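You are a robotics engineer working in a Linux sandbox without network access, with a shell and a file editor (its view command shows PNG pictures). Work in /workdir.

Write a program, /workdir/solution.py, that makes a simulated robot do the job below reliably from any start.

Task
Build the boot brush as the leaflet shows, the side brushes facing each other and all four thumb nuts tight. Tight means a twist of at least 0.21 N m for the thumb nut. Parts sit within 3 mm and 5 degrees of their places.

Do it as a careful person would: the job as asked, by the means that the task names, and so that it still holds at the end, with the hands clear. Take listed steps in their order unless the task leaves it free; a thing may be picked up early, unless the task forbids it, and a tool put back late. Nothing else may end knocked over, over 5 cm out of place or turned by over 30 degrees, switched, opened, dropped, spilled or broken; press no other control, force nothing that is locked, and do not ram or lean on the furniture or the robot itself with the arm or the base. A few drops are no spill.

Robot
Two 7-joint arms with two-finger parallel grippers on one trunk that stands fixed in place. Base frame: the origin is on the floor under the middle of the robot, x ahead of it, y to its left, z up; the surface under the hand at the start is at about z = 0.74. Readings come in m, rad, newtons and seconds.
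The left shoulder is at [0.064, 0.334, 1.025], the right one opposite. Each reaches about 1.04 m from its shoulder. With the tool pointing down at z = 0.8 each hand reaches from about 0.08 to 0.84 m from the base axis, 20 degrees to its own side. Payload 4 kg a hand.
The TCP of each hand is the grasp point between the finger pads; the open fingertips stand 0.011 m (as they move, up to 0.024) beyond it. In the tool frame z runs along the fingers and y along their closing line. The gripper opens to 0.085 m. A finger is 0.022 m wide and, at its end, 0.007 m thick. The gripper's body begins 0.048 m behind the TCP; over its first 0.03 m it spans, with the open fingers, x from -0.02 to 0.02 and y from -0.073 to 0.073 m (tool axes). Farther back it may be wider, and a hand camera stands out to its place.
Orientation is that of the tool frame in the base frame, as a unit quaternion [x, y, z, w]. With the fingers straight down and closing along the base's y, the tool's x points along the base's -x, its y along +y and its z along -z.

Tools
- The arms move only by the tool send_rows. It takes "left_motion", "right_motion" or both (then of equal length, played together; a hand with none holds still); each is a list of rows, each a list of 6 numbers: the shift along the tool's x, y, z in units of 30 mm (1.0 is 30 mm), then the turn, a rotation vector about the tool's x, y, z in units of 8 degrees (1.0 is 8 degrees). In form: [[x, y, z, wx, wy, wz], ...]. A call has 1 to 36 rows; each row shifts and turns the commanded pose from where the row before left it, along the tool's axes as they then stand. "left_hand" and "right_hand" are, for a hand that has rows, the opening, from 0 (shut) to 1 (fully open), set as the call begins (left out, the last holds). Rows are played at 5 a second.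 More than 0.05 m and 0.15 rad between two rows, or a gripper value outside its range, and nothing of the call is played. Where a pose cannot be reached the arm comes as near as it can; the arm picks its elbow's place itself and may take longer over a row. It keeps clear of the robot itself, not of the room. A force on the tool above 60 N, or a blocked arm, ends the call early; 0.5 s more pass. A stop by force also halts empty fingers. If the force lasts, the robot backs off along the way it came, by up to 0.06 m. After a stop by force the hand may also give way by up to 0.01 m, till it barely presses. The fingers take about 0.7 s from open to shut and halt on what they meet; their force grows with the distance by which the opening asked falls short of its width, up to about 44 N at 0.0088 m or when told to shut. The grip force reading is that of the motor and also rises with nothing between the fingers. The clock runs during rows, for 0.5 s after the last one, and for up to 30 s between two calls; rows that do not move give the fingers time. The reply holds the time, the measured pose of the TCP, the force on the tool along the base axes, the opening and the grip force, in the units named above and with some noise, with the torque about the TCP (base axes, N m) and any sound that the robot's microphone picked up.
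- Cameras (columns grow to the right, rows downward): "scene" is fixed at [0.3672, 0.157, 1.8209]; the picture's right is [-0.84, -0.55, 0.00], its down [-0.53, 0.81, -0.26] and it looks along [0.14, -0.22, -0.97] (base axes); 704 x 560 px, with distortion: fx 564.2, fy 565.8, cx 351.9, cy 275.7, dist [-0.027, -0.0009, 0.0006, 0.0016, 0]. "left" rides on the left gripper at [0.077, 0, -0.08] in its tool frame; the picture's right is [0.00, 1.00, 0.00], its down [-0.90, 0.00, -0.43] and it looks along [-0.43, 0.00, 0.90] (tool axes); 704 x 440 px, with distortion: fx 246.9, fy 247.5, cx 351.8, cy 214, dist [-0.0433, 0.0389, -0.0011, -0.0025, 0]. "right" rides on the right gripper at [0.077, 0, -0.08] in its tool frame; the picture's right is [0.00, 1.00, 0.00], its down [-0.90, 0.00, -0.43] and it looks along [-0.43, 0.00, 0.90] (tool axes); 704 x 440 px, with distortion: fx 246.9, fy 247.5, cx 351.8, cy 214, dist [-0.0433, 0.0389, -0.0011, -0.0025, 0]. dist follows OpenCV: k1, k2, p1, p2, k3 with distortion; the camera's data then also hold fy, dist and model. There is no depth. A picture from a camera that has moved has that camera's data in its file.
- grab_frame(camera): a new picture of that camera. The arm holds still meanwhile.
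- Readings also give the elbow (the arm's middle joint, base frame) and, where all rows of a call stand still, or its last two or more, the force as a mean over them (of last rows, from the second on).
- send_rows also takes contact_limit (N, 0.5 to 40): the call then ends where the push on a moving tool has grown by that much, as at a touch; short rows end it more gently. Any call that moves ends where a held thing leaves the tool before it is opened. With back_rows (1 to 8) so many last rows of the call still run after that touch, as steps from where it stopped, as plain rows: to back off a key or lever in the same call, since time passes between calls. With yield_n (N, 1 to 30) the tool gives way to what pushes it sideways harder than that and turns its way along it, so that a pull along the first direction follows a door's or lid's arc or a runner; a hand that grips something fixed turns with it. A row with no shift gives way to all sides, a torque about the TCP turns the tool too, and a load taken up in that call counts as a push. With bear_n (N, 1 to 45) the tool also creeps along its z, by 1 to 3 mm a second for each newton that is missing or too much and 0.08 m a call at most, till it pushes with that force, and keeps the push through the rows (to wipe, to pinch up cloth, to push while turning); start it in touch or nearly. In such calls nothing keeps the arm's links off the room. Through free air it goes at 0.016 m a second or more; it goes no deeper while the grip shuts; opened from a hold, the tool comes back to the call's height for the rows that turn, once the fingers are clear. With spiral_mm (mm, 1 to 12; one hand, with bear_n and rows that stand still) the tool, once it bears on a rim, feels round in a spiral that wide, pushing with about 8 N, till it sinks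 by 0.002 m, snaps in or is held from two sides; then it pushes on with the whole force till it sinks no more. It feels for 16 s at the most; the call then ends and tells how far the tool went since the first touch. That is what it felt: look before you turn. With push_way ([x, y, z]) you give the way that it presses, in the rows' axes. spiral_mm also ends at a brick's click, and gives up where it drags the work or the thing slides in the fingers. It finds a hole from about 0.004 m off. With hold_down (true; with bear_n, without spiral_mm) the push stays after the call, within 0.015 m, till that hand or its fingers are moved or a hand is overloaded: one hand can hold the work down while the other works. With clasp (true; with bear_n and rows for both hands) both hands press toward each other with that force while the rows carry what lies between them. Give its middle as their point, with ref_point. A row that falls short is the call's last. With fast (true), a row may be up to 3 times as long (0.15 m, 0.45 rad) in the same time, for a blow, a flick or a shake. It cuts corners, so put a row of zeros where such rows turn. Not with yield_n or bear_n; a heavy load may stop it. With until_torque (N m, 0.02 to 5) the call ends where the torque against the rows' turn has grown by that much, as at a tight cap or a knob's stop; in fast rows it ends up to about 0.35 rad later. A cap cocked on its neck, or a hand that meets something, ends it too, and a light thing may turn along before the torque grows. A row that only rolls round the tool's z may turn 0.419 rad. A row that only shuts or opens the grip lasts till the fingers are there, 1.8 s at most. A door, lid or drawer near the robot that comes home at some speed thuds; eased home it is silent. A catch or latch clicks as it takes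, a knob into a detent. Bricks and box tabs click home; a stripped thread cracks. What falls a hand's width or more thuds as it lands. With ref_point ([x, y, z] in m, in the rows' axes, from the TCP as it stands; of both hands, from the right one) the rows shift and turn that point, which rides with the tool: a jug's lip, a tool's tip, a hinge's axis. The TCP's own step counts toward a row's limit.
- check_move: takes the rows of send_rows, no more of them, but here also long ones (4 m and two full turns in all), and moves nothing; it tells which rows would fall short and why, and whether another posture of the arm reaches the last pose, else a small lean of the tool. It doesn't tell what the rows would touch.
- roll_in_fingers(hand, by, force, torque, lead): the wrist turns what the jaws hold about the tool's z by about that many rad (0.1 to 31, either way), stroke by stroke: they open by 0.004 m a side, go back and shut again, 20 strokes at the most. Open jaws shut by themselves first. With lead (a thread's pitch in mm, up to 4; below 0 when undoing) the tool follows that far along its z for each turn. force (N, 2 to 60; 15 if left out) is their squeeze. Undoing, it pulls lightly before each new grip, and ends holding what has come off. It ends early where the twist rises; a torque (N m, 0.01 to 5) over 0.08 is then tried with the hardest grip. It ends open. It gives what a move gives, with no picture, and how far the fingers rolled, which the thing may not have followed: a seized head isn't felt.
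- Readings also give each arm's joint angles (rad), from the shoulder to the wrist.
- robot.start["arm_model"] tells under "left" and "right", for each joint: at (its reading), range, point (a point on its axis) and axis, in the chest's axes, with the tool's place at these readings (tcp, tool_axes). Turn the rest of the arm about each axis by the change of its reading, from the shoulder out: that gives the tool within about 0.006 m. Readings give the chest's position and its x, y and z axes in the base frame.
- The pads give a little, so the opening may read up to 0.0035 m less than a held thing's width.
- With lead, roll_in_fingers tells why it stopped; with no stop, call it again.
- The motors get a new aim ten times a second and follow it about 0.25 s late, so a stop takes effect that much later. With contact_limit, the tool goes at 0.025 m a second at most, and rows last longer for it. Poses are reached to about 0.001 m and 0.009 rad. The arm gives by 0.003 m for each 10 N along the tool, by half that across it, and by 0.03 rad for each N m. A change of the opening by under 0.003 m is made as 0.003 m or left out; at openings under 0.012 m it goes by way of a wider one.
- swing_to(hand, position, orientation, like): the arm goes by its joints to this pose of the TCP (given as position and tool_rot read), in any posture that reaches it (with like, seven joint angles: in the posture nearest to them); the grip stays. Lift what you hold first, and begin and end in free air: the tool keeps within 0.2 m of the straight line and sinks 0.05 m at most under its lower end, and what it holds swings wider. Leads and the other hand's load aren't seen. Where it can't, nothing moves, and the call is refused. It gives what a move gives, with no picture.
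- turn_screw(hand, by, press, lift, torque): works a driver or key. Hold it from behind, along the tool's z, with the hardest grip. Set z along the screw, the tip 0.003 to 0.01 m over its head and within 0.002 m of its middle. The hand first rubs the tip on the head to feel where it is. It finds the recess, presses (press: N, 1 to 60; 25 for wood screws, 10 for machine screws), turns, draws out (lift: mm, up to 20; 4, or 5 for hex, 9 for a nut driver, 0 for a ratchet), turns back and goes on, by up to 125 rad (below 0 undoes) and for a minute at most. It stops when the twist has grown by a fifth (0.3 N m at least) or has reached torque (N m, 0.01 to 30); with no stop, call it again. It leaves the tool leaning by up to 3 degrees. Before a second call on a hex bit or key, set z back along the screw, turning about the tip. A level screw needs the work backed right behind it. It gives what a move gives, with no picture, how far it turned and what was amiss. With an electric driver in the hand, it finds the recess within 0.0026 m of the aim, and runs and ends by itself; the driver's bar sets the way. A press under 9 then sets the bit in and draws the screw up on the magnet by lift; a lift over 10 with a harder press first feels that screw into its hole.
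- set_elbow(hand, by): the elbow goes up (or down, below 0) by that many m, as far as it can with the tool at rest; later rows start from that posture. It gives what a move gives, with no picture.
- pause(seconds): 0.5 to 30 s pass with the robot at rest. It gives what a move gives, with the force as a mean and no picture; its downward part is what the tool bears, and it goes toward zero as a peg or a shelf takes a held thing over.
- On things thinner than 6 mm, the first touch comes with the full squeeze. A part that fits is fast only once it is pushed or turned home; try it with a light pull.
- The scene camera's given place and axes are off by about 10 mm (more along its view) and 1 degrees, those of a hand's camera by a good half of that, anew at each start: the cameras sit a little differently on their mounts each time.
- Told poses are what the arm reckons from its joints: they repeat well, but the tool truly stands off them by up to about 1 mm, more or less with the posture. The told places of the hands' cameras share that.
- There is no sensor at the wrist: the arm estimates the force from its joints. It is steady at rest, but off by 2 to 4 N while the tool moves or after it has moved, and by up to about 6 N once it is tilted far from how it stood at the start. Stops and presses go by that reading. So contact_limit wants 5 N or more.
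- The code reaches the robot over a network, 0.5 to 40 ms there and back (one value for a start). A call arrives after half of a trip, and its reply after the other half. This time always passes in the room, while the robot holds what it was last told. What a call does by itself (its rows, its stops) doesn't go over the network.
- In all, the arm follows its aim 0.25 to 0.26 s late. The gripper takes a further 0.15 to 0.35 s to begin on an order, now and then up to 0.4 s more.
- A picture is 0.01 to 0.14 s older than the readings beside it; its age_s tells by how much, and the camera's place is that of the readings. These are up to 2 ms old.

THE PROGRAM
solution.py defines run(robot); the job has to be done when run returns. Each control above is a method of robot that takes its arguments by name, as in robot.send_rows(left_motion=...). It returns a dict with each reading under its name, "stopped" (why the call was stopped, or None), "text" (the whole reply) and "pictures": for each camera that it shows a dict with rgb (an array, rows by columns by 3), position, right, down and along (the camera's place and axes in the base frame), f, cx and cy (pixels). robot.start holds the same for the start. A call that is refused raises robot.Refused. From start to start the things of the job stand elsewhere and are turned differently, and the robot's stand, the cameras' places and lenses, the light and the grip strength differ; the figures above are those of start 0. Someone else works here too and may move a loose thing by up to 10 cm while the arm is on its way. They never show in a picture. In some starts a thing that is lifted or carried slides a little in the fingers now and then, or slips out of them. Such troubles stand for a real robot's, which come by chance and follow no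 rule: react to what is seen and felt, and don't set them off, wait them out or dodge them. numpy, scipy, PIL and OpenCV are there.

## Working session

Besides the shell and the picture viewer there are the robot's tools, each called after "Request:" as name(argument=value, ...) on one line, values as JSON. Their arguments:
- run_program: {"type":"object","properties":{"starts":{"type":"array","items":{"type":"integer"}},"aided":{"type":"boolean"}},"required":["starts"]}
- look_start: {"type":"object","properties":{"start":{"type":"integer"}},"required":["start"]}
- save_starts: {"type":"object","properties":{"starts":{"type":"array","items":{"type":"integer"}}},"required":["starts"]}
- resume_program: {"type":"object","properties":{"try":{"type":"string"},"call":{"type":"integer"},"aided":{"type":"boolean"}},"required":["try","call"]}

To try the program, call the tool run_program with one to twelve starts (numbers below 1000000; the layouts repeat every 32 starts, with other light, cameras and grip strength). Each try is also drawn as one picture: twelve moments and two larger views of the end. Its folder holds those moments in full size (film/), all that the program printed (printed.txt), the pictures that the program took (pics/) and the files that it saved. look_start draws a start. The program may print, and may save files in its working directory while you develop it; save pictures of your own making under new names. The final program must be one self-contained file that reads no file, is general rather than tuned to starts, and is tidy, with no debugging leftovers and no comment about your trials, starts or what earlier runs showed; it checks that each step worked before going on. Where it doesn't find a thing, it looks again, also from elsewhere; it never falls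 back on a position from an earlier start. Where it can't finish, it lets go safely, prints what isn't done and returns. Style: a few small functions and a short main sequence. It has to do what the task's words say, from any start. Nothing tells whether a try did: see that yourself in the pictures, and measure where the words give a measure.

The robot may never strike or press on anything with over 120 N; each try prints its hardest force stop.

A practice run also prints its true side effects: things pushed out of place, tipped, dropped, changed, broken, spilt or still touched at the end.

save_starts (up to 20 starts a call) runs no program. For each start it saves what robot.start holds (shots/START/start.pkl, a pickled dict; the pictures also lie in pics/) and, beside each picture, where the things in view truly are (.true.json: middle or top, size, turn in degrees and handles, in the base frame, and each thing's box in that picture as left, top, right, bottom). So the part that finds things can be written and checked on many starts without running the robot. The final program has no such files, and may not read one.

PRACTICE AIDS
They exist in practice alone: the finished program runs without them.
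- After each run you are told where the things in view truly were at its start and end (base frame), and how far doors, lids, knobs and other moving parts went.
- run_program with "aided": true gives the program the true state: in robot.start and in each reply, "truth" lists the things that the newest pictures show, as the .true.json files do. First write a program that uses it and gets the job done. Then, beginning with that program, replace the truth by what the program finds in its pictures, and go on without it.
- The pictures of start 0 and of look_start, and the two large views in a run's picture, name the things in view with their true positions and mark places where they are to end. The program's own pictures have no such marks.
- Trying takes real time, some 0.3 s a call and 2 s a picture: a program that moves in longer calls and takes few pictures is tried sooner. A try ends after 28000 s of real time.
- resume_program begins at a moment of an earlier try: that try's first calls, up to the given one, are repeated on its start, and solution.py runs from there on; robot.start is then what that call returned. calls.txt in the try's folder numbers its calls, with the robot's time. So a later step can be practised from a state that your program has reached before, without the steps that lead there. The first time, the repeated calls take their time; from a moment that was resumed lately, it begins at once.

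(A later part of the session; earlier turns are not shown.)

```bash
cd /workdir && cat dev/src/70_job.py
```

```text
# ---------------------------------------------------------------- bringing the base within reach

PIN_OPENING = 24 * MM
OVERSHOOT = 4 * MM


def seats_in_reach(hands, base):
    """Whether a hand that points straight down gets to every seat that needs it so."""
    for kind, seat in SEATS:
        grips, costs = upright_grips(kind)
        tools = kind.alike(pose((4 * MM, 0, 0)) @ base @ seat)[None] @ grips[costs == 0][:, None]
        if kind in (SOLE, BAR, NUT) and not any((hand.reaches(tools) & hand.reaches(raised(tools, (kind.entry + 11) * MM))).any()
                                                for hand in hands):
            return False
    return True


def shift_for_base(bench):
    """A small shift that brings all seats within reach, over table that is as free as can be."""
    taken = widened(heights_of(bench.loose), 6 * MM) > TABLE + MM
    plate = apply(bench.base.pose, BASE.solids[0].corners)

    def cost(shift):
        swept = np.zeros(GRID, np.uint8)
        swept[cells(np.r_[plate, plate + shift + OVERSHOOT * unit(shift)])] = 1
        return norm(shift) + MM * (taken & (outline_of(swept) > 0)).sum()

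    shifts = np.array(list(product(np.arange(-0.15, 0, 0.005), np.arange(-0.1, 0.101, 0.01), [0])))
    for shift in sorted(shifts, key=cost):
        if seats_in_reach(bench.hands, pose(shift) @ bench.base.pose):
            return shift + OVERSHOOT * unit(shift)
    raise Setback("the base cannot be brought within reach")


def pin_grip(bench, shift):
    """A hand and its pose round a pin that leads the base's middle along the shift, with the fingers closing that way."""
    base, room = bench.base, Room(bench.heights())
    pins = apply(base.pose, [(x * MM, y * MM, (PLATE + 3) * MM + fingertip(6 * MM)) for x, y in PINS])
    leads = unit((pins - base.middle)[:, :2]) @ unit(shift[:2])
    tools = np.array([tool_at(pin, np.arctan2(shift[1], shift[0]) + turn) for pin in pins for turn in (np.pi / 2, -np.pi / 2)])
    costs = room.tightness(tools, hand_points(PIN_OPENING)) - 3 * np.repeat(leads, 2)
    costs = np.array([np.where(hand.reaches(tools) & hand.reaches(pose(shift) @ tools), costs + hand.strain(tools), np.inf)
                      for hand in bench.hands])
    if costs.min() == np.inf:
        raise Setback("no pin of the base is within reach")
    side, best = np.unravel_index(costs.argmin(), costs.shape)
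    return bench.hands[side], tools[best]


def pull(hand, shift):
    """Slides what the hand grips along the table. The arm gives under the load, so it is led on till it is there, then eased."""
    goal, led, step = hand.pose[:3, 3] + shift, hand.pose[:3, 3], 5 * MM * unit(shift)
    while (goal - hand.pose[:3, 3]) @ step > 0 and norm(led - hand.pose[:3, 3]) < 40 * MM:
        hand.move(pose(step) @ hand.pose, stride=3 * MM)
        led = led + step
    hand.move(pose(hand.pose[:3, 3] - led) @ hand.pose, stride=6 * MM)


def draw_base_near(bench):
    """Slides the base nearer by one of its pins if a seat is out of reach. Tells whether all are within reach now."""
    before = bench.base.pose
    if seats_in_reach(bench.hands, before):
        return True
    shift = shift_for_base(bench)
    hand, tool = pin_grip(bench, shift)
    bench.call(hand)
    hand.travel(hand.aloft(tool), PIN_OPENING)
    if not bench.place_base(hand.look()) or not is_near(before, bench.base.pose, 5 * MM, 3 * DEG):
        raise Setback("the base is not where it was")
    if hand.move(tool, contact_limit=10):
        raise Setback("the fingers did not get down round the base's pin")
    hand.grip(0)
    pull(hand, shift)
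    bench.base.pose = pose((*(hand.pose - tool)[:2, 3], 0)) @ bench.base.pose
    hand.grip(PIN_OPENING)
    hand.rise()
    bench.seek_base()
    return False


# ---------------------------------------------------------------- taking parts and putting them down

def seen_at(view, part, spread, others):
    """The part's pose as the picture shows it, or None if it is not about where it should be."""
    frame, edges = fit_edges([view], part.kind, part.pose, spread, pose(part.middle), others)
    if edges > 0.45:
        return frame if part.kind.coincides(frame, part.pose, 4 * MM, 6 * DEG) else None
    colour = likeness(view, view.without(others), part.kind, part.pose)[0]
    return part.pose if part.kind is SOLE and colour > 0.55 else None       # from straight above, its bristles hide its edges


def confirm(bench, view, part):
    """Makes sure that a loose part is where it is thought to be."""
    bench.observe(view)
    if part in bench.loose:
        frame = seen_at(view, part, ON_TABLE / 5, bench.things(but=part))
        if frame is None:
            bench.strays.append(bench.lift_out(part))
        else:
            part.pose = frame
    if part not in bench.loose:
        raise Setback(f"the {part.kind.name} is not where it should be")


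def choose_plan(bench, kind, seat):
    """The best plan for the next move, if any: to right a fallen part, to fit a part, or to stand it where it is handier."""
    def best(parts, goal=None):
        rooms = [Room(bench.heights(but=part)) for part in parts]
        return cheapest(plan_for(hand, part, room, goal) for part, room in zip(parts, rooms) for hand in bench.hands)

    fallen = [thing for thing in bench.loose if not thing.upright]
    parts = [thing for thing in bench.loose if thing.kind.name == kind.name and thing.upright]
    return best(fallen) or best(parts, bench.base.pose @ seat) or best([] if fallen else parts)


def slide_clear(bench, kind):
    """Presses the shut fingers on a part that no hand can take, and slides it to where it is nearer or has more room."""
    part = min((thing for thing in bench.loose if thing.kind is kind or not thing.upright), key=lambda thing: thing.upright, default=None)
    if not part:
        raise Setback(f"no {kind.name} is found that a hand can take")
    hand, tools = plan_slide(bench.hands, part, Room(bench.heights(but=part)), bench.way_out(part))
    bench.call(hand)
    hand.travel(raised(tools[0], 15 * MM), 0)
    bench.strays.append(bench.lift_out(part))
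    for tool, following in zip(tools[::2], [*tools[2::2], tools[-1]]):
        hand.move(raised(tool, part.middle[2] - part.top - 15 * MM), stride=3 * MM, contact_limit=7)
        depth = hand.pose[2, 3] - tool[2, 3] - 5 * MM
        if hand.move(raised(tool, depth), raised(following, depth), stride=5 * MM, contact_limit=20):
            break
    hand.rise()
    bench.search()


def approach(bench, plan):
    """Brings the open hand over the part till a picture shows it right below. Gives the plan for that place."""
    hand, part = plan.hand, plan.part
    bench.call(hand)
    hover, opening = hand.aloft(plan.hover), FULL_OPENING
    for _ in range(5):
        hand.travel(hover, opening)
        confirm(bench, hand.look(), part)
        plan = plan_for(hand, part, Room(bench.heights(but=part)), plan.goal)
        if not plan:
            raise Setback(f"the {part.kind.name} cannot be taken as planned")
        if is_near(hand.pose, plan.hover, 7 * MM, 20 * DEG) and opening == plan.width + 2 * plan.gap:
            return plan
        hover, opening = plan.hover, plan.width + 2 * plan.gap
        hand.grip(opening)
    raise Setback(f"the {part.kind.name} does not keep still")


def take(bench, plan):
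    hand = plan.hand
    hand.move(plan.hover)
    part = bench.lift_out(plan.part)
    scrape = 3 * MM if part.top < TABLE + 6 * MM else 0     # only fingertips that bear on the table catch a flat part's edges
    if not hand.move(raised(plan.pick, -scrape), contact_limit=10):
        hand.seize(part.kind, plan.grip, plan.pick, plan.width, plan.gap)
    if not hand.load:
        hand.move(plan.hover)
        bench.strays.append(part)
        raise Setback(f"the fingers missed the {part.kind.name}")


def hand_over(giver, taker, frame, grip):
    """Passes the held part to the other hand, which takes it so that it can stand it upright."""
    kind, given, taken = giver.load.kind, frame @ inv(giver.load.pose), frame @ grip
    giver.travel(given @ BACK)
    taker.travel(taken @ BACK, kind.width + 2 * PICK_GAP)
    try:
        giver.move(given, stride=20 * MM)
        taker.move(taken @ pose((0, 0, -45 * MM)))
        if is_near(giver.pose, given, 3 * MM, 2 * DEG) and not taker.move(taken, contact_limit=10):
            taker.seize(kind, grip, giver.pose @ giver.load.pose @ grip, kind.width, PICK_GAP)
        if not taker.load:
            raise Setback(f"the other hand missed the {kind.name}")
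        giver.release(PICK_GAP)
    finally:
        for hand in sorted((giver, taker), key=lambda hand: hand.load is not None):
            hand.move(hand.pose @ BACK, stride=20 * MM)


def resting_poses(bench, hand, attitude):
    """The poses at free places, with this side of it down, in which the hand can set its part down; the handiest first."""
    kind = hand.load.kind
    centred = pose((*-apply(attitude, kind.middle)[:2], 0)) @ attitude
    frames = np.array([pose((*place, 0), (0, 0, angle)) @ centred
                       for place, angle in product(bench.free_places(kind)[:80], np.arange(12) * np.pi / 6)]).reshape(-1, 4, 4)
    costs = best_tools(hand, (frames @ inv(hand.load.pose))[:, None], hand_points(hand.width + 2 * PLACE_GAP) - (0, 0, 2 * MM),
                       Room(bench.heights()), LIFT)[1] + 0.0005 * np.arange(len(frames))
    return list(frames[costs.argsort()[:(costs < np.inf).sum()]])


def can_stand(hand):
    """Whether the hand's grip lets it stand its part upright."""
    return hand.load.pose[2, 2] < -0.5 and abs(hand.load.pose[1, 2]) < 0.1


def resting_pose(bench, hand):
    """Where the held part is best set down: upright and so that a hand can fit it from there, else as it hangs."""
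    kind, room = hand.load.kind, Room(bench.heights())
    goal = bench.base.pose @ next(seat for number, (wanted, seat) in enumerate(SEATS) if wanted is kind and number not in bench.fitted)
    frames = resting_poses(bench, hand, laid_flat(kind, np.eye(4))) if can_stand(hand) else []
    for frame in frames[:120]:
        if any(plan_upright(other, Thing(kind, frame), room, goal) for other in bench.hands):
            return frame
    frames = frames or resting_poses(bench, hand, laid_flat(kind, DOWN @ hand.load.pose))
    if not frames:
        raise Setback(f"there is no room to set the {kind.name} down")
    return frames[0]


def put_down(bench, hand):
    """Sets the held part down on the table, and makes sure that it stays there."""
    kind, frame = hand.load.kind, resting_pose(bench, hand)
    part, target = Thing(kind, tidied(kind, frame)), frame @ inv(hand.load.pose)
    bench.call(hand)
    hand.travel(raised(target, 30 * MM))
    hand.move(raised(target, -10 * MM), stride=3 * MM, contact_limit=7)
    hand.release()
    hand.move(raised(hand.pose, LIFT), stride=10 * MM)
    bench.loose.append(part)
    hand.rise()
    confirm(bench, hand.look(), part)


def let_go(bench, hand):
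    """The last resort: lowers the part just as it is held, at a free place if it can, till it touches, and leaves it there."""
    part = carried(hand.pose, [hand.load])[0]
    tools = (pose((*(place - part.middle[:2]), -part.foot)) @ hand.pose for place in bench.free_places(part.kind))
    tool = next(filter(hand.reaches, tools), raised(hand.pose, -part.foot))
    bench.call(hand)
    hand.move(*hand.route(hand.aloft(tool)), stride=25 * MM)
    hand.move(raised(hand.pose, tool[2, 3] - hand.pose[2, 3] - 20 * MM), stride=5 * MM, contact_limit=7)
    bench.strays += carried(hand.pose, [hand.load])
    hand.release()
    hand.rise()


def regrip(bench, hand):
    """Has the other hand take the held part over if this one cannot stand it upright. Gives the hand that holds it then."""
    meeting = None if can_stand(hand) else plan_meeting(hand, bench.other(hand))
    if meeting:
        hand_over(hand, bench.other(hand), *meeting)
    return bench.other(hand) if meeting else hand


# ---------------------------------------------------------------- fitting parts

SLIDES, LONG_SLIDES = np.arange(-9, 9.1, 0.6), np.arange(-27, 27.1, 0.6)
IN_HAND = np.array([1.5 * MM, 0.5 * MM, 1.5 * MM, 0.3 * DEG, 0.3 * DEG, 0.5 * DEG])
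ON_SEAT = np.array([1.5 * MM] * 3 + [2 * DEG] * 3)
ON_POST = np.array([0.5 * MM, 0.5 * MM, 5 * MM, 0, 0, 0])
CLOSE_BY = np.array([(0, 0), (3, 0), (-3, 0), (0, 3), (0, -3)]) * MM
TURNS = [(0.35, 15)] * 4 + [(0.3, 60), (0.25, 60)]      # twist and squeeze; weak fingers slip short of the first twist
PITCH = 1.25


def steadied(view, kind, frame, before):
    """The pose of a small part without a slight shift along the line of sight, which one picture cannot tell."""
    shift, ray = apply(frame, kind.middle) - apply(before, kind.middle), unit(apply(before, kind.middle) - view.camera[:3, 3])
    along = (shift @ ray) * ray
    return pose(-along) @ frame if norm(along) < 3.5 * MM and norm(shift - along) < 1.3 * MM else frame


def check_load(view):
    """Finds how the part truly sits in the fingers; it may have slid along their faces."""
    kind, before = view.hand.load.kind, view.load[0].pose
    if kind is BAR:
        frame = before @ pose((bar_slide(view, before), 0, 0)) if shows_bar_end(inv(view.hand.load.pose)) else before
    else:
        shape, along = (HELD_SOLE, LONG_SLIDES) if kind is SOLE else (kind, SLIDES)
        slides = [view.tool[:3, :3] @ (x * MM, 0, z * MM) for x, z in product(along, SLIDES)]
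        frame, edges = fit_edges([view], shape, best_shift(view, shape, before, slides), IN_HAND, view.tool, reaches=(2, 1.5))
        if edges == 0:      # none of them is in sight
            return
        if edges < 0.4:
            raise Setback(f"the {kind.name} does not sit in the fingers as it should")
    view.hand.load.pose = inv(view.tool) @ (frame if kind.period else steadied(view, kind, frame, before))


def refit_base(bench, view, number):
    """The base's pose as this picture shows it, near this seat above all."""
    parts, others = [part for other, part in bench.fitted.items() if other != number], bench.loose + view.load
    pivot = pose((bench.base.pose @ SEATS[number][1])[:3, 3])
    base, edges = fit_nearby(view, assembly(parts), bench.base.pose, CLOSE_BY, pivot, others)
    if edges < 0.5:
        raise Setback("the base is not where it was")
    bench.base.pose = levelled(base, TABLE)
    return fit_edges([view], BASE, base, BASE_FINE, pivot, carried(base, parts) + others, (2.5, 1.5))[0]


def aim(bench, hand, number, seat):
    """Fits the held part and the base to one picture. Gives the tool's pose that has the part on its seat."""
    view = hand.look()
    check_load(view)
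    return refit_base(bench, view, number) @ seat @ inv(hand.load.pose)


def press_home(hand, target):
    """Lowers the held part onto its pins, posts or slots. Tells whether they took it; if not, it is drawn back."""
    kind = hand.load.kind
    above = raised(target, (kind.entry + 8) * MM)
    hand.settle(above)
    hand.move(raised(target, -10 * MM), stride=3 * MM, contact_limit=8 if kind is NUT else 16)
    return hand.pose[2, 3] - target[2, 3] < kind.slack * MM or bool(hand.move(above, stride=3 * MM, contact_limit=10))


def stands_proud(hand, part):
    """Feels with the shut fingers whether the part that they have just let go stands too high."""
    level, opening = raised(hand.pose, part.top + MM - apply(hand.pose, hand_points(0))[:, 2].min()), hand.width
    hand.move(raised(level, 22 * MM))
    hand.grip(0)
    touched = hand.move(level, stride=3 * MM, contact_limit=7)
    hand.move(raised(level, 22 * MM))
    hand.grip(opening)
    return bool(touched)


def insert(bench, hand, number, goal):
    """Puts the held part on its seat, trying a little to either side if it lands on top, and makes sure that it stays there."""
    kind, seat = SEATS[number]
    seat = min(kind.alike(seat), key=lambda frame: norm(turn_of(inv(bench.base.pose @ frame) @ goal)))
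    hand.travel(hand.aloft(raised(bench.base.pose @ seat @ inv(hand.load.pose), (kind.entry + 28) * MM)))
    target = aim(bench, hand, number, seat)
    for aside in (0,) if kind is BAR else (0, -1.5 * MM, 1.5 * MM, -3.5 * MM, 3.5 * MM):
        hand.travel(raised(target, (kind.entry + 28) * MM))
        target = aim(bench, hand, number, seat)
        if press_home(hand, pose(aside * unit(target[:3, 0] * (1, 1, 0))) @ target):
            break
    else:
        raise Setback(f"the {kind.name} does not go home")
    part = Thing(kind, target @ hand.load.pose)
    hand.release()
    propped = kind is BAR and stands_proud(hand, part)      # from above, it looks the same with an end on top of its slot
    hand.rise()
    if propped or seen_at(hand.look(), part, ON_SEAT, bench.things()) is None:
        bench.strays.append(part)
        raise Setback(f"the {kind.name} is not on its seat")
    bench.fitted[number] = Thing(kind, seat)


def nut_height(bench, hand, number):
    """Looks at a nut on its post. Gives its pose as this hand sees it, and how far it has yet to go down."""
    view, nut, seat = hand.look(), bench.fitted[number], SEATS[number][1]
    base = refit_base(bench, view, number)
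    others = carried(base, [part for part in bench.fitted.values() if part is not nut])
    frame, edges = max((fit_edges([view], NUT, raised(base @ seat, -share * THREAD * MM), ON_POST, others=others, reaches=(3, 1.5))
                        for share in (0, 0.5, 1)), key=lambda fit: fit[1])
    if edges < 0.45:
        bench.strays.append(Thing(NUT, base @ bench.fitted.pop(number).pose))
        raise Setback("a thumb nut is not seen on its post")
    nut.pose = raised(seat, (inv(base @ seat) @ frame)[2, 3])
    return frame[:3, 3], nut.pose[2, 3] - seat[2, 3] + THREAD * MM


def nut_grip(bench, number):
    """The nearest hand that reaches a nut on its post, and its pose round the nut."""
    nut, (grips, costs) = bench.base.pose @ bench.fitted[number].pose, upright_grips(NUT)
    for hand in sorted(bench.hands, key=lambda hand: norm(hand.pose[:3, 3] - nut[:3, 3])):
        (frame,), (cost,) = plan_seat(hand, NUT, grips[[costs.argmin()]], Room(heights_of([bench.base])), nut)
        if cost < np.inf:
            return hand, frame @ grips[costs.argmin()]
    raise Setback("a thumb nut is out of reach")


def tighten(bench, number):
    """Turns a nut down its post till the twist has risen. Tells whether it has, with the nut down on the side brush."""
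    place, (hand, tool) = (bench.base.pose @ bench.fitted[number].pose)[:3, 3], nut_grip(bench, number)
    bench.call(hand)
    hand.travel(raised(tool, 33 * MM), NUT.width + 2 * PLACE_GAP)
    tool = pose(nut_height(bench, hand, number)[0] - place) @ tool
    if hand.move(tool, contact_limit=10):
        raise Setback("the fingers did not get down round the thumb nut")
    for twist, squeeze in TURNS:
        hand.reading = hand.robot.roll_in_fingers(hand=hand.side, by=31, force=squeeze, torque=twist, lead=PITCH)
        if hand.reading["stopped"]:
            break
    risen = "twist" in (hand.reading["stopped"] or "")
    hand.grip(NUT.width + 2 * PICK_GAP)
    hand.move(raised(hand.pose, 36 * MM))
    return nut_height(bench, hand, number)[1] < 2.5 * MM and risen


def deliver(bench, hand, number):
    """Sets a part down to be taken afresh. The mud bar may topple there, so it goes straight to its seat if the grip allows."""
    kind, seat = SEATS[number]
    if kind is BAR and hand.load.kind is BAR and can_stand(hand):
        (goal,), (cost,) = plan_seat(hand, BAR, inv(hand.load.pose)[None], Room(bench.heights()), bench.base.pose @ seat)
        if cost < np.inf:
            bench.call(hand)
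            return insert(bench, hand, number, goal)
    put_down(bench, hand)


def fit_part(bench, number):
    """Makes the next move toward having a part fast on this seat. Tells whether it is."""
    kind, seat = SEATS[number]
    if number in bench.fitted:
        return kind is not NUT or tighten(bench, number)
    plan = choose_plan(bench, kind, seat)
    if not plan:
        return slide_clear(bench, kind)
    plan = approach(bench, plan)
    take(bench, plan)
    if plan.goal is None:
        deliver(bench, regrip(bench, plan.hand), number)
    else:
        insert(bench, plan.hand, number, plan.goal)
    return False


# ---------------------------------------------------------------- the job

TRIES = 20


def free_hands(bench):
    """Lifts the hands clear and sets down whatever they hold."""
    for hand in bench.hands:
        if hand.pose[2, 3] < 1:
            hand.rise()
        try:
            if hand.load:
                put_down(bench, hand)
        finally:
            if hand.load:
                let_go(bench, hand)


def recover(bench):
    """Frees the hands after a setback and looks for whatever is no longer accounted for."""
    free_hands(bench)
    bench.strays += [hand.lost for hand in bench.hands if hand.lost]
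    for hand in bench.hands:
        hand.lost = None
    if bench.table.any():
        bench.seek_base()
        bench.search()


def persist(bench, step, *arguments):
    """Repeats a step till it tells that it is done; after a setback, things are first put in order."""
    in_order = True
    for _ in range(TRIES):
        try:
            if not in_order:
                recover(bench)
            in_order = True
            if step(bench, *arguments):
                return True
        except Exception as setback:    # a refused call or a fit that breaks down is a setback, too
            print(f"Setback: {setback}.")
            in_order = False
    return False


def withdraw(bench):
    """Lets go safely and takes both hands aside."""
    free_hands(bench)
    for hand in bench.hands:
        hand.park()
    return True


def run(robot):
    bench = Bench(robot)
    undone = list(range(len(SEATS)))
    if persist(bench, Bench.survey) and persist(bench, draw_base_near):
        while undone and persist(bench, fit_part, undone[0]):
            undone.pop(0)
    persist(bench, withdraw)
    print(f"Not fitted or not tight: {', '.join(SEATS[number][0].name for number in undone)}." if undone else "The boot brush is built.")
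```

```bash
cd /workdir && python3 -c "
from PIL import Image, ImageDraw
import glob
names=['293_right','296_right','306_left','309_right','311_right','313_right','316_right','318_right','321_right','326_right','328_right','335_right']
W,H=528,330
im=Image.new('RGB',(W*3,H*4))
for i,n in enumerate(names):
    p=Image.open(f'runs/049_start428/pics/{n}.png').convert('RGB').resize((W,H))
    ImageDraw.Draw(p).text((4,4),n,fill='red')
    im.paste(p,((i%3)*W,(i//3)*H))
im.save('/tmp/m1.png')
names=['337_right','350_right','352_right','355_right','360_right','362_right','370_right','374_left','376_left','378_left','380_left','382_left']
im=Image.new('RGB',(W*3,H*4))
for i,n in enumerate(names):
    p=Image.open(f'runs/049_start428/pics/{n}.png').convert('RGB').resize((W,H))
    ImageDraw.Draw(p).text((4,4),n,fill='red')
    im.paste(p,((i%3)*W,(i//3)*H))
im.save('/tmp/m2.png')
"
```

```text
(no output)
```

View /tmp/m1.png

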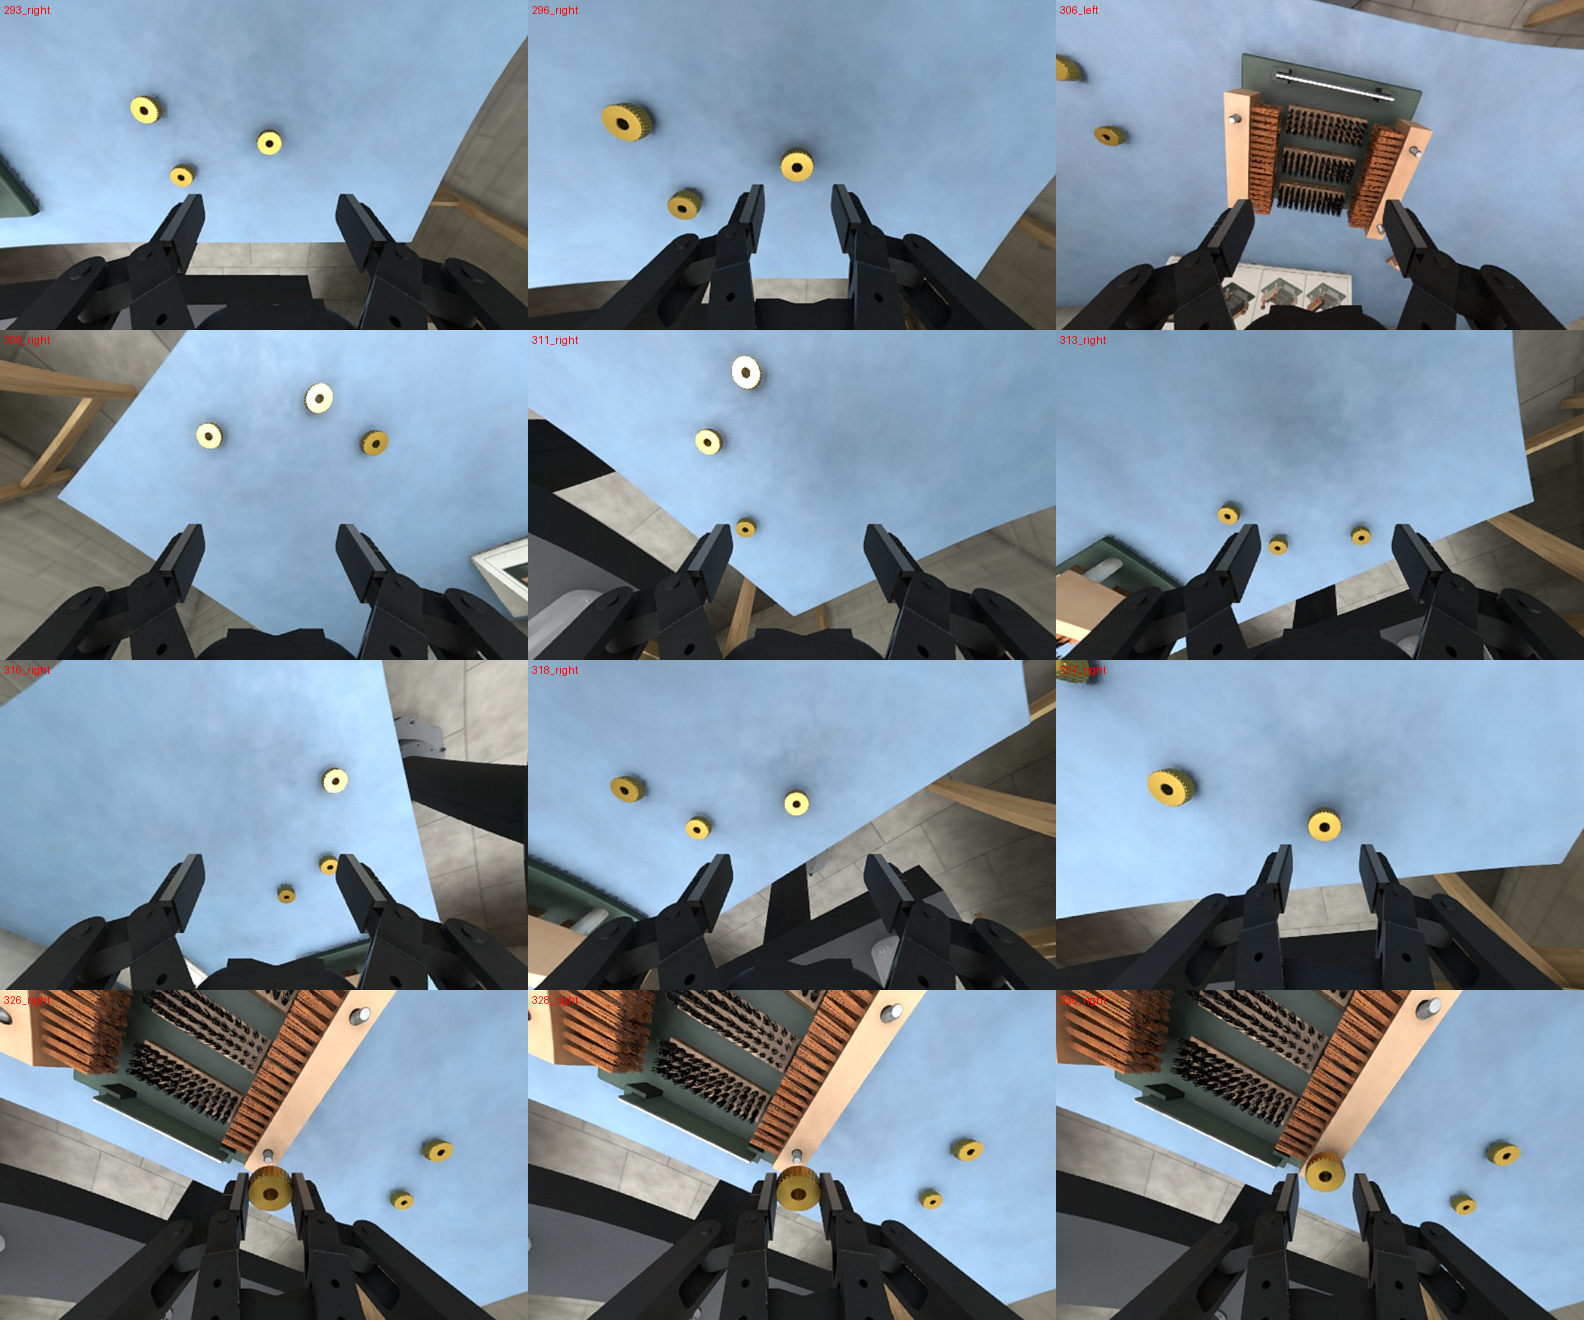

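View /tmp/m2.png

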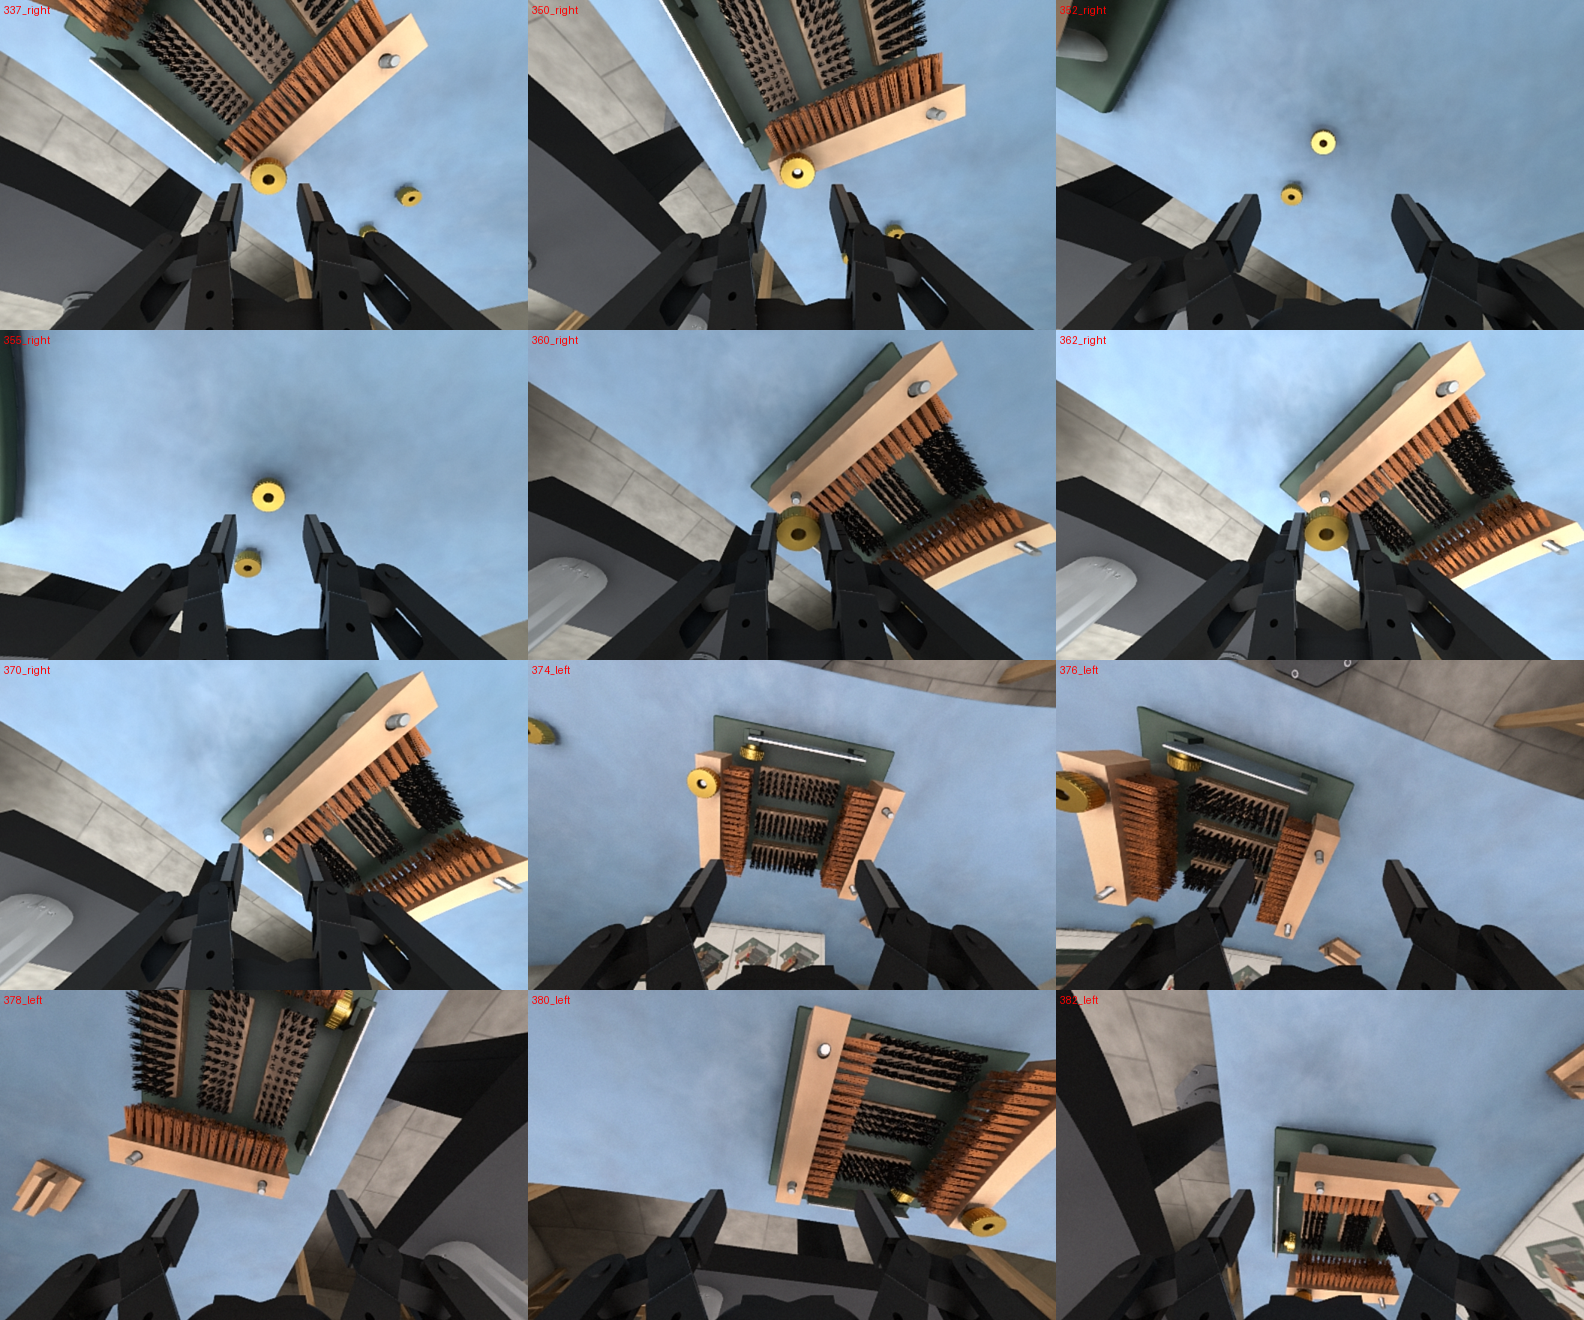

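```bash
cd /workdir && cat dev/src/40_arm.py; cat dev/trace.py; cat dev/dbg.py | head -80; cat dev/build.sh; ls dev
```

```text
# ---------------------------------------------------------------- arms

UPPER_ARM, FOREARM, WRIST_TO_TCP = 0.4208, 0.3144, 0.3095
REACH = 0.727
FULL_OPENING = 0.085
CARRY_LEVEL = TABLE + 116 * MM
WIDE_GAP, PICK_GAP, PLACE_GAP = 14 * MM, 8 * MM, 4 * MM
STILL = [0.0] * 6


def leaning(tools):
    """How far tools stand off the downward direction."""
    return np.arccos(np.clip(-tools[..., 2, 2], -1, 1))


def lean_of(tool):
    """The rotation vector that leans a tool from straight down to how it stands."""
    return unit(np.cross((0, 0, -1), tool[:3, 2])) * leaning(tool)


def yaw_of(tool):
    return heading(pose(turn=-lean_of(tool)) @ tool @ DOWN)


def tool_at(position, yaw, lean=(0, 0, 0)):
    return pose(position, lean) @ spin(yaw) @ DOWN


class Hand:
    """One arm with its gripper and its camera."""

    def __init__(self, robot, side):
        self.robot, self.side, self.reading = robot, side, robot.start
        self.sign = 1 if side == "left" else -1
        point = robot.start["arm_model"][side]["point"]
        self.shoulder = np.add(robot.start["chest position"], (*point[0][:2], point[1][2]))
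        self.mount = CAMERA
        self.load = None                                # the part that it holds, with its pose in the tool's frame
        self.lost = None                                # the part that it let slip, where it was held last
        self.skyline = np.full(GRID, CARRY_LEVEL)       # the heights at which it passes over everything

    def read(self, name):
        return np.array(self.reading[f"{self.side}_{name}"])

    @property
    def pose(self):
        return pose(self.read("position"), Rotation.from_quat(self.read("tool_rot")).as_rotvec())

    @property
    def width(self):
        return float(self.read("width"))

    def posture(self, tools):
        """For tool poses, with the elbow up: the wrist's distance from the shoulder, its bend and its roll."""
        along, across = tools[..., :3, 2], tools[..., :3, 0]
        wrist = tools[..., :3, 3] - WRIST_TO_TCP * along - self.shoulder
        distance, outward = norm(wrist, axis=-1, keepdims=True), unit(wrist)
        upward = unit((0, 0, 1) - outward * outward[..., 2:])
        cosine = np.clip((distance ** 2 + FOREARM ** 2 - UPPER_ARM ** 2) / (2 * distance * FOREARM), -1, 1)
        forearm = outward * cosine - upward * np.sqrt(1 - cosine ** 2)
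        roll = np.arctan2((forearm * np.cross(along, across)).sum(-1), (forearm * across).sum(-1))
        return distance[..., 0], np.arccos(np.clip((forearm * along).sum(-1), -1, 1)), -self.sign * roll

    def reaches(self, tools):
        """Which of these tool poses the arm takes with room left in its joints."""
        distance, bend, roll = self.posture(tools)
        ahead = tools[..., 0, 3] - WRIST_TO_TCP * tools[..., 0, 2]
        return ((0.32 < distance) & (distance < REACH) & (ahead > 0.27) & (0.4 < bend) & (bend < 1.85)
                & (-2.4 < roll) & (roll < 2.9) & (self.sign * tools[..., 1, 3] > -0.3))

    def strain(self, tools):
        """A small cost for tool poses near the ends of the arm's reach and of the wrist's roll."""
        distance, _, roll = self.posture(tools)
        return 8 * np.maximum(distance - 0.69, 0) + 0.02 * (roll - 0.3) ** 2

    def within_reach(self, tool):
        """The tool pose, drawn in toward the shoulder on its level if it is too far."""
        wrist = tool[:3, 3] - WRIST_TO_TCP * tool[:3, 2] - self.shoulder
        excess = norm(wrist[:2]) - np.sqrt(max(REACH ** 2 - wrist[2] ** 2, 0.01))
        return pose((*(-max(excess, 0) * unit(wrist[:2])), 0)) @ tool

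    def rolled(self, tool, roll):
        """The tool pose, turned about its own z to this angle of the last joint."""
        return tool @ spin(self.sign * (roll - self.posture(tool)[2]))

    def send(self, rows, width=None, **options):
        """Plays the rows and tells why they were stopped, if they were."""
        if width is not None:
            options[f"{self.side}_hand"] = float(np.clip(width / FULL_OPENING, 0, 1))
        for first in range(0, len(rows), 36):
            self.reading = self.robot.send_rows(**{f"{self.side}_motion": rows[first:first + 36]}, **options)
            if self.reading["stopped"]:
                break
        stopped = self.reading["stopped"]
        if self.load and stopped:
            self.reading = self.robot.pause(seconds=0.8)
        if self.load and self.width < 2 * MM:
            self.lost, self.load = carried(self.pose, [self.load])[0], None
            raise Setback(f"the {self.lost.kind.name} slipped out of the fingers")
        return stopped

    def rows(self, waypoints, stride=40 * MM):
        """Rows that lead in straight lines from where the tool is through the waypoints."""
        rows, here = [], self.pose
        for target in waypoints:
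            shift, turn = target[:3, 3] - here[:3, 3], turn_of(inv(here) @ target)
            count = int(max(1, np.ceil(norm(shift) / stride), np.ceil(norm(turn) / 0.14)))
            for _ in range(count):
                local = here[:3, :3].T @ shift / count
                rows.append([*map(float, local / (30 * MM)), *map(float, turn / count / (8 * DEG))])
                here = here @ pose(local, turn / count)
        return rows

    def move(self, *waypoints, stride=40 * MM, width=None, **options):
        return self.send(self.rows(waypoints, stride) + [STILL], width, **options)

    def grip(self, width):
        self.send([STILL] * 5, width)

    def headroom(self, tool):
        """How far the tool has to rise from this pose for the hand and its load to pass over everything."""
        points = hand_points(self.width if self.load else 0)
        if self.load:
            points = np.r_[points, apply(self.load.pose, self.load.kind.corners)]
        points = apply(tool, points)
        return max((self.skyline[cells(points)] - points[:, 2]).max(), 0)

    def aloft(self, tool):
        return self.within_reach(raised(tool, self.headroom(tool)))

    def route(self, target):
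        """Waypoints to the target: up, across with the wrist rolling the way that it can, and down."""
        ends = [self.aloft(self.pose), self.aloft(target)]
        wrists = [tool[:3, 3] - WRIST_TO_TCP * tool[:3, 2] for tool in ends]
        bearings = [np.arctan2(*(wrist - self.shoulder)[1::-1]) for wrist in wrists]
        expected = bearings[1] - bearings[0] - self.sign * (self.posture(ends[1])[2] - self.read("joint angles")[6])
        turn = expected + wrap(yaw_of(ends[1]) - yaw_of(ends[0]) - expected)
        leans = [lean_of(tool) for tool in ends]
        count = int(1 + max(norm(ends[1][:3, 3] - ends[0][:3, 3]) / (36 * MM), (abs(turn) + norm(leans[1] - leans[0])) / 0.135))
        across = []
        for share in np.arange(1, count) / count:
            tool = tool_at((0, 0, 0), yaw_of(ends[0]) + share * turn, leans[0] + share * (leans[1] - leans[0]))
            tool[:3, 3] = wrists[0] + share * (wrists[1] - wrists[0]) + WRIST_TO_TCP * tool[:3, 2]
            tool[2, 3] = ends[0][2, 3] + share * (ends[1][2, 3] - ends[0][2, 3])
            across.append(self.aloft(tool))
        return [ends[0], *across, ends[1], target]

    def travel(self, target, width=None):
        """Goes to the target through free air."""
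        for _ in range(2):
            beside = is_near(raised(self.pose, target[2, 3] - self.pose[2, 3]), target, 8 * MM, 5 * DEG)
            stopped = self.move(*([target] if beside else self.route(target)), stride=(25 if self.load else 40) * MM, width=width)
            if stopped:
                raise Setback(f"the {self.side} arm was stopped on its way: {stopped}")
            if is_near(self.pose, target, 4 * MM, 2 * DEG):
                return
        raise Setback(f"the {self.side} arm fell short of its goal")

    def settle(self, target):
        """Goes to a target close by, and again while it stands beside it, as the joints do not follow the smallest steps."""
        for _ in range(4):
            self.move(target)
            if norm(self.pose[:2, 3] - target[:2, 3]) < 0.5 * MM:
                break

    def rise(self):
        self.move(self.aloft(raised(self.pose, 20 * MM)))

    def park(self):
        """Goes aside, and into the posture with the elbow up that all plans reckon with."""
        berth = self.rolled(tool_at((0.48, self.sign * 0.53, 1.05), 0), 0.3)
        if not is_near(self.pose, berth, 30 * MM, np.pi):
            self.move(*self.route(berth))
        joints = self.read("joint angles")
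        if joints[1] < 0.1 or abs(joints[2]) > 1.5 or not is_near(self.pose, berth, 30 * MM, np.pi):
            self.reading = self.robot.swing_to(hand=self.side, position=berth[:3, 3].tolist(),
                                               orientation=Rotation.from_matrix(berth[:3, :3]).as_quat().tolist(),
                                               like=[self.sign * 0.45, 0.45, 0, 1.4, 0, 1.3, 0.3])

    def seize(self, kind, grip, tool, width, gap):
        """Shuts the fingers on the part that has this grip at this tool pose, or opens them again if it is not there."""
        self.grip(0)
        if abs(self.width - width) < 2.5 * MM:
            self.load = Thing(kind, pose((inv(self.pose) @ tool)[:3, 3] * (1, 0, 1)) @ inv(grip))
        else:
            self.grip(max(width, self.width) + 2 * gap)

    def release(self, gap=PLACE_GAP):
        self.load = None
        self.grip(self.width + 2 * gap)

    def look(self):
        return View(self, self.robot.grab_frame(camera=self.side)["pictures"][self.side])


# ---- development tracing
import functools as _ft
class _Proxy:
    def __init__(s, robot): s._r=robot; s.start=robot.start; s.Refused=robot.Refused; s.n=0
    def __getattr__(s, name):
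        f=getattr(s._r, name)
        def call(**k):
            r=f(**k); s.n+=1
            if name!='check_move' and 'time' in r: _NOTE['time']=r['time']
            if r.get('truth') is not None and name=='grab_frame': _NOTE['truth']=r['truth']
            if name in ('grab_frame','check_move','pause'): return r
            side='left' if ('left_motion' in k or k.get('hand')=='left') else 'right'
            opts={a:(round(b,3) if isinstance(b,float) else b) for a,b in k.items() if not a.endswith('_motion') and a not in ('push_way','position','orientation','like','hand')}
            print(f"    #{s.n} t{r['time']:.0f} {side[0]} {name if name!='send_rows' else len(k[side+'_motion'])} {opts or ''} p{np.round(np.array(r[side+'_position'])*1000,1)} w{r[side+'_width']*1000:.1f} F{np.round(r[side+'_force'],1)}", ('STOP '+r['stopped'][:60]) if r['stopped'] else '', r.get('sound') or '', r.get('fingers rolled',''), r[side+'_joint angles'] if name=='swing_to' else '', [x for x in r['text'].split('\n') if 'ound' in x and 'round' not in x] or '')
            return r
        return call
_TN={'sole brush':'sole brush','mud bar':'mud bar','spacer':'post spacer','side brush':'side brush','thumb nut':'thumb nut','base':'boot brush base','bar block':'bar block'}
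def _true(thing):
    c=[t for t in (_NOTE.get('truth') or []) if t['name']==_TN[thing.kind.name]]
    if not c: return 'no truth'
    m=apply(thing.pose,(BAR if thing.kind is RACK else thing.kind).middle)
    t=min(c,key=lambda t:norm(np.array(t['centre'])-m))
    return f"true-est {mm(np.array(t['centre'])-m)} yaw {t.get('yaw')} tilt {t.get('tilt')}"
def _wrap(name, before=None, after=None, owner=None):
    space=globals()
    f=getattr(owner,name) if owner else space[name]
    @_ft.wraps(f)
    def g(*a,**k):
        t0=_time.process_time()
        b=before(*a,**k) if before else None
        try: r=f(*a,**k)
        except Setback as e:
            print(f"  {name} SETBACK {e}"); raise
        except Exception:
            print("Error", _tb.format_exc()); raise
        if after: print(f"  {name} [v{len(_LOG)-1} cpu{_time.process_time()-t0:.1f}]", after(r,b,*a,**k))
        return r
    setattr(owner,name,g) if owner else space.__setitem__(name,g)
def _plan(p): return f"{p.hand.side} {p.part.kind.name} at {show(p.part.pose)} lean {np.degrees(leaning(p.grip)):.0f}/{np.degrees(leaning(p.pick)):.0f} off {mm(p.grip[:3,3])} w{p.width*1000:.0f}+{p.gap*1000:.0f} goal {show(p.goal) if p.goal is not None else None} cost {p.cost:.2f}"
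_fit_edges=fit_edges
def fit_edges(*a,**k):
    r=_fit_edges(*a,**k); _NOTE['edges']=round(float(r[1]),2); _FIT[0]=r[0]; return r
_FIT=[None]
def _things(b): return ''.join(f"\n      {t.kind.name} {show(t.pose)}" for t in [b.base]+b.loose)
def _state(bench): return dict(base=bench.base.pose.copy(),fitted={n:(t.kind.name,t.pose) for n,t in bench.fitted.items()},loose=[('rack' if t.kind is RACK else t.kind.name,t.pose) for t in bench.loose],strays=[(t.kind.name,t.pose) for t in bench.strays])
_wrap('survey',after=lambda r,b,s:_things(s)+f" missing {[k.name for k in s.missing()]} foreign {(s.foreign>TABLE+MM).sum()}",owner=Bench)
_wrap('calibrate',after=lambda r,b,s,h:f"{h.side} {delta(CAMERA,h.mount)} base {show(s.base.pose)}",owner=Bench)
_wrap('place_base',before=lambda s,v:s.base and s.base.pose,after=lambda r,b,s,v:f"{r} edges {_NOTE.get('near')} {delta(b,s.base.pose) if b is not None else ''}",owner=Bench)
_wrap('observe',before=lambda s,v:[(t,t.pose) for t in s.loose],after=lambda r,b,s,v:f"{len(s.loose)}"+''.join(f" GONE {t.kind.name} {show(p)}" for t,p in b if t not in s.loose)+''.join(f" NEW {t.kind.name} {show(t.pose)}" for t in s.loose if t not in [x for x,_ in b])+''.join(f" MOVED {t.kind.name} {delta(p,t.pose)}" for t,p in b if norm(t.pose[:3,3]-p[:3,3])>.005),owner=Bench)
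def _td(s,stray,place):
    print("  track_down",stray.kind.name,show(stray.pose),'at',mm(place)); _NOTE['track']=dict(_state(s),kind=stray.kind.name,pose=stray.pose,place=place,first=len(_LOG))
    return len(s.fitted)
_wrap('track_down',before=_td,after=lambda r,b,s,stray,place:f"{r} fitted {b}->{len(s.fitted)}",owner=Bench)
_wrap('locate',after=lambda r,b,traces,kind,*a:None if r is None else f"{kind.name} {show(r)} foot {Thing(kind,r).foot*1000:.1f} upright {Thing(kind,r).upright} "+_true(Thing(kind,r)))
_wrap('choose_plan',after=lambda r,b,*a:r and _plan(r))
_wrap('approach',after=lambda r,b,*a:_plan(r)+' '+_true(r.part))
_B=[None]
_binit=Bench.__init__
def _bi(s,robot): _binit(s,robot); _B[0]=s
Bench.__init__=_bi
_look=Hand.look
def _lk(h):
    v=_look(h); b=_B[0]
    if b and b.base: _LOG[v.index]['state']=_state(b)
    if h.load: _LOG[v.index]['load']=(h.load.kind.name,h.load.pose.copy())
    return v
Hand.look=_lk
def _sh(view,part,spread,others):
    _LOG[view.index]['shows']=dict(_state(_B[0]),kind='rack' if part.kind is RACK else part.kind.name,pose=part.pose)
_wrap('seen_at',before=_sh,after=lambda r,b,view,part,spread,others:f"{r is not None} {part.kind.name} edges {_NOTE['edges']} {delta(part.pose,_FIT[0])} "+_true(Thing(part.kind,_FIT[0])))
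_fn=fit_nearby
def fit_nearby(*a):
    r=_fn(*a); _NOTE['near']=round(float(r[1]),2); return r
_wrap('check_load',before=lambda v,*a:v.hand.load.pose,after=lambda r,b,v,*a:f"{v.hand.load.kind.name} slid(tool axes) {delta(np.eye(4),v.hand.load.pose@inv(b))} edges {_NOTE.get('edges')} "+_true(v.load[0]))
_wrap('refit_base',before=lambda bench,*a:bench.base.pose,after=lambda r,b,bench,view,n:f"seat moved {delta(b@SEATS[n][1],r@SEATS[n][1])} edges {_NOTE['near']} {_NOTE['edges']}")
_wrap('press_home',after=lambda r,b,hand,t:f"{r} above {(hand.pose[2,3]-t[2,3])*1000:.1f} aside {mm((inv(t)@hand.pose)[:2,3])}")
_wrap('nut_height',after=lambda r,b,bench,hand,n:f"to go {r[1]*1000:.1f} edges {_NOTE['edges']} "+_true(Thing(NUT,pose(r[0]))))
_wrap('plan_meeting',after=lambda r,b,g,t:None if r is None else f"{show(r[0])} giver {show(r[0]@inv(g.load.pose))} taker {show(r[0]@r[1])}")
_wrap('resting_pose',after=lambda r,b,bench,hand:f"{show(r)} can_stand {can_stand(hand)}")
_wrap('draw_base_near',after=lambda r,b,bench:show(bench.base.pose))
_wrap('fit_part',before=lambda b,n:print(f"== {n} {SEATS[n][0].name}{' (fitted)' if n in b.fitted else ''}"))
_wrap('recover',before=lambda b,*a:print("== recover"))
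_run=run
def run(robot):
    t0=_time.time()
    try: _run(_Proxy(robot))
    except Exception: print(_tb.format_exc()); _b.print("EXC")
    finally:
        print('END sim',_NOTE.get('time'),'real',_time.time()-t0); dump()
_wrap("plan_slide",after=lambda r,b,h,p,room,way:f"{r[0].side} {show(r[1][0])} lean {np.round(lean_of(r[1][0])/DEG)} steps {len(r[1])}/{len(way)} to {mm(r[1][-1][:3,3])}")
# ---- development harness (not part of the final program)
import pickle, time as _time, traceback as _tb
np.set_printoptions(precision=4, suppress=True, linewidth=200)
_LOG = []
_NOTE = {}
_view_init = View.__init__
def _logged(self, hand, picture, *a, **k):
    _view_init(self, hand, picture, *a, **k)
    import sys
    fr = sys._getframe(1); names = []
    while fr and len(names) < 4:
        names.append(fr.f_code.co_name); fr = fr.f_back
    self.index = len(_LOG)
    _LOG.append(dict(side=hand.side, reading={k: v for k, v in hand.reading.items() if k not in ('pictures', 'arm_model', 'text', 'truth')},
                     picture={k: v for k, v in picture.items() if k != 'rgb'}, png=cv2.imencode('.webp', picture['rgb'], [cv2.IMWRITE_WEBP_QUALITY, 101])[1].tobytes(),
                     mount=hand.mount.copy(), where='<'.join(names), note=dict(_NOTE), truth=_NOTE.get('truth')))
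View.__init__ = _logged
def dump():
    pickle.dump(_LOG, open('views.pkl', 'wb'))
def mm(x): return np.round(np.asarray(x) * 1000, 2)
def show(T): return f"{mm(T[:3,3])} h{np.degrees(heading(T)):.2f} s{np.degrees(slant(T)):.2f}"
def delta(A, B):
    D = inv(A) @ B
    return f"{mm(D[:3,3])} {np.round(np.degrees(turn_of(D)),2)}"
import builtins as _b
_OUT = open('log.txt', 'w')
def print(*a, **k):
    _b.print(*a, **k, file=_OUT); _OUT.flush()
#!/bin/bash
# usage: build.sh [extra files appended]
cd /workdir; cat dev/src/[0-9]*.py > dev/sol.py; cat dev/sol.py "$@" > solution.py; python3 -c "import ast;ast.parse(open('solution.py').read())"
bad46.py
build.sh
clean_v6.py
clean_v7.py
clean_v8.py
corr0R.npy
dbg.py
drop.py
drop2.py
e1.py
e2.py
e3.py
e4.py
e5.py
e6.py
e7.py
e8.py
ed.py
ex.py
explib.py
fall.py
geo.py
letgo.py
measure.py
mkresume.py
mkset.py
mont.py
nutlost.py
o.png
off.py
replay.py
resume.py
s256.py
short.py
sol.py
sol_v6.py
src
src_v1
src_v2
src_v3
src_v4
src_v5
src_v6
src_v7
src_v8
stop1.py
stub.py
t1.py
t10.py
t11.py
t12.py
t13.py
t14.py
t15.py
t16.py
t17.py
t18.py
t19.py
t1b.py
t2.py
t20.py
t21.py
t22.py
t23.py
t24.py
t25.py
t26.py
t27.py
t28.py
t29.py
t3.py
t30.py
t31.py
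t32.py
t33.py
t34.py
t35.py
t36.py
t37.py
t38.py
t39.py
t4.py
t40.py
t41.py
t42.py
t43.py
t44.py
t45.py
t46.py
t47.py
t48.py
t5.py
t50.py
t51.py
t52.py
t53.py
t6.py
t60.py
t61.py
t62.py
t63.py
t64.py
t65.py
t66.py
t67.py
t68.py
t69.py
t7.py
t70.py
t71.py
t72.py
t73.py
t74.py
t75.py
t76.py
t8.py
t80.py
t81.py
t82.py
t83.py
t84.py
t85.py
t86.py
t87.py
t88.py
t89.py
t9.py
t90.py
t91.py
trace.py
truth.py
verify.py
```

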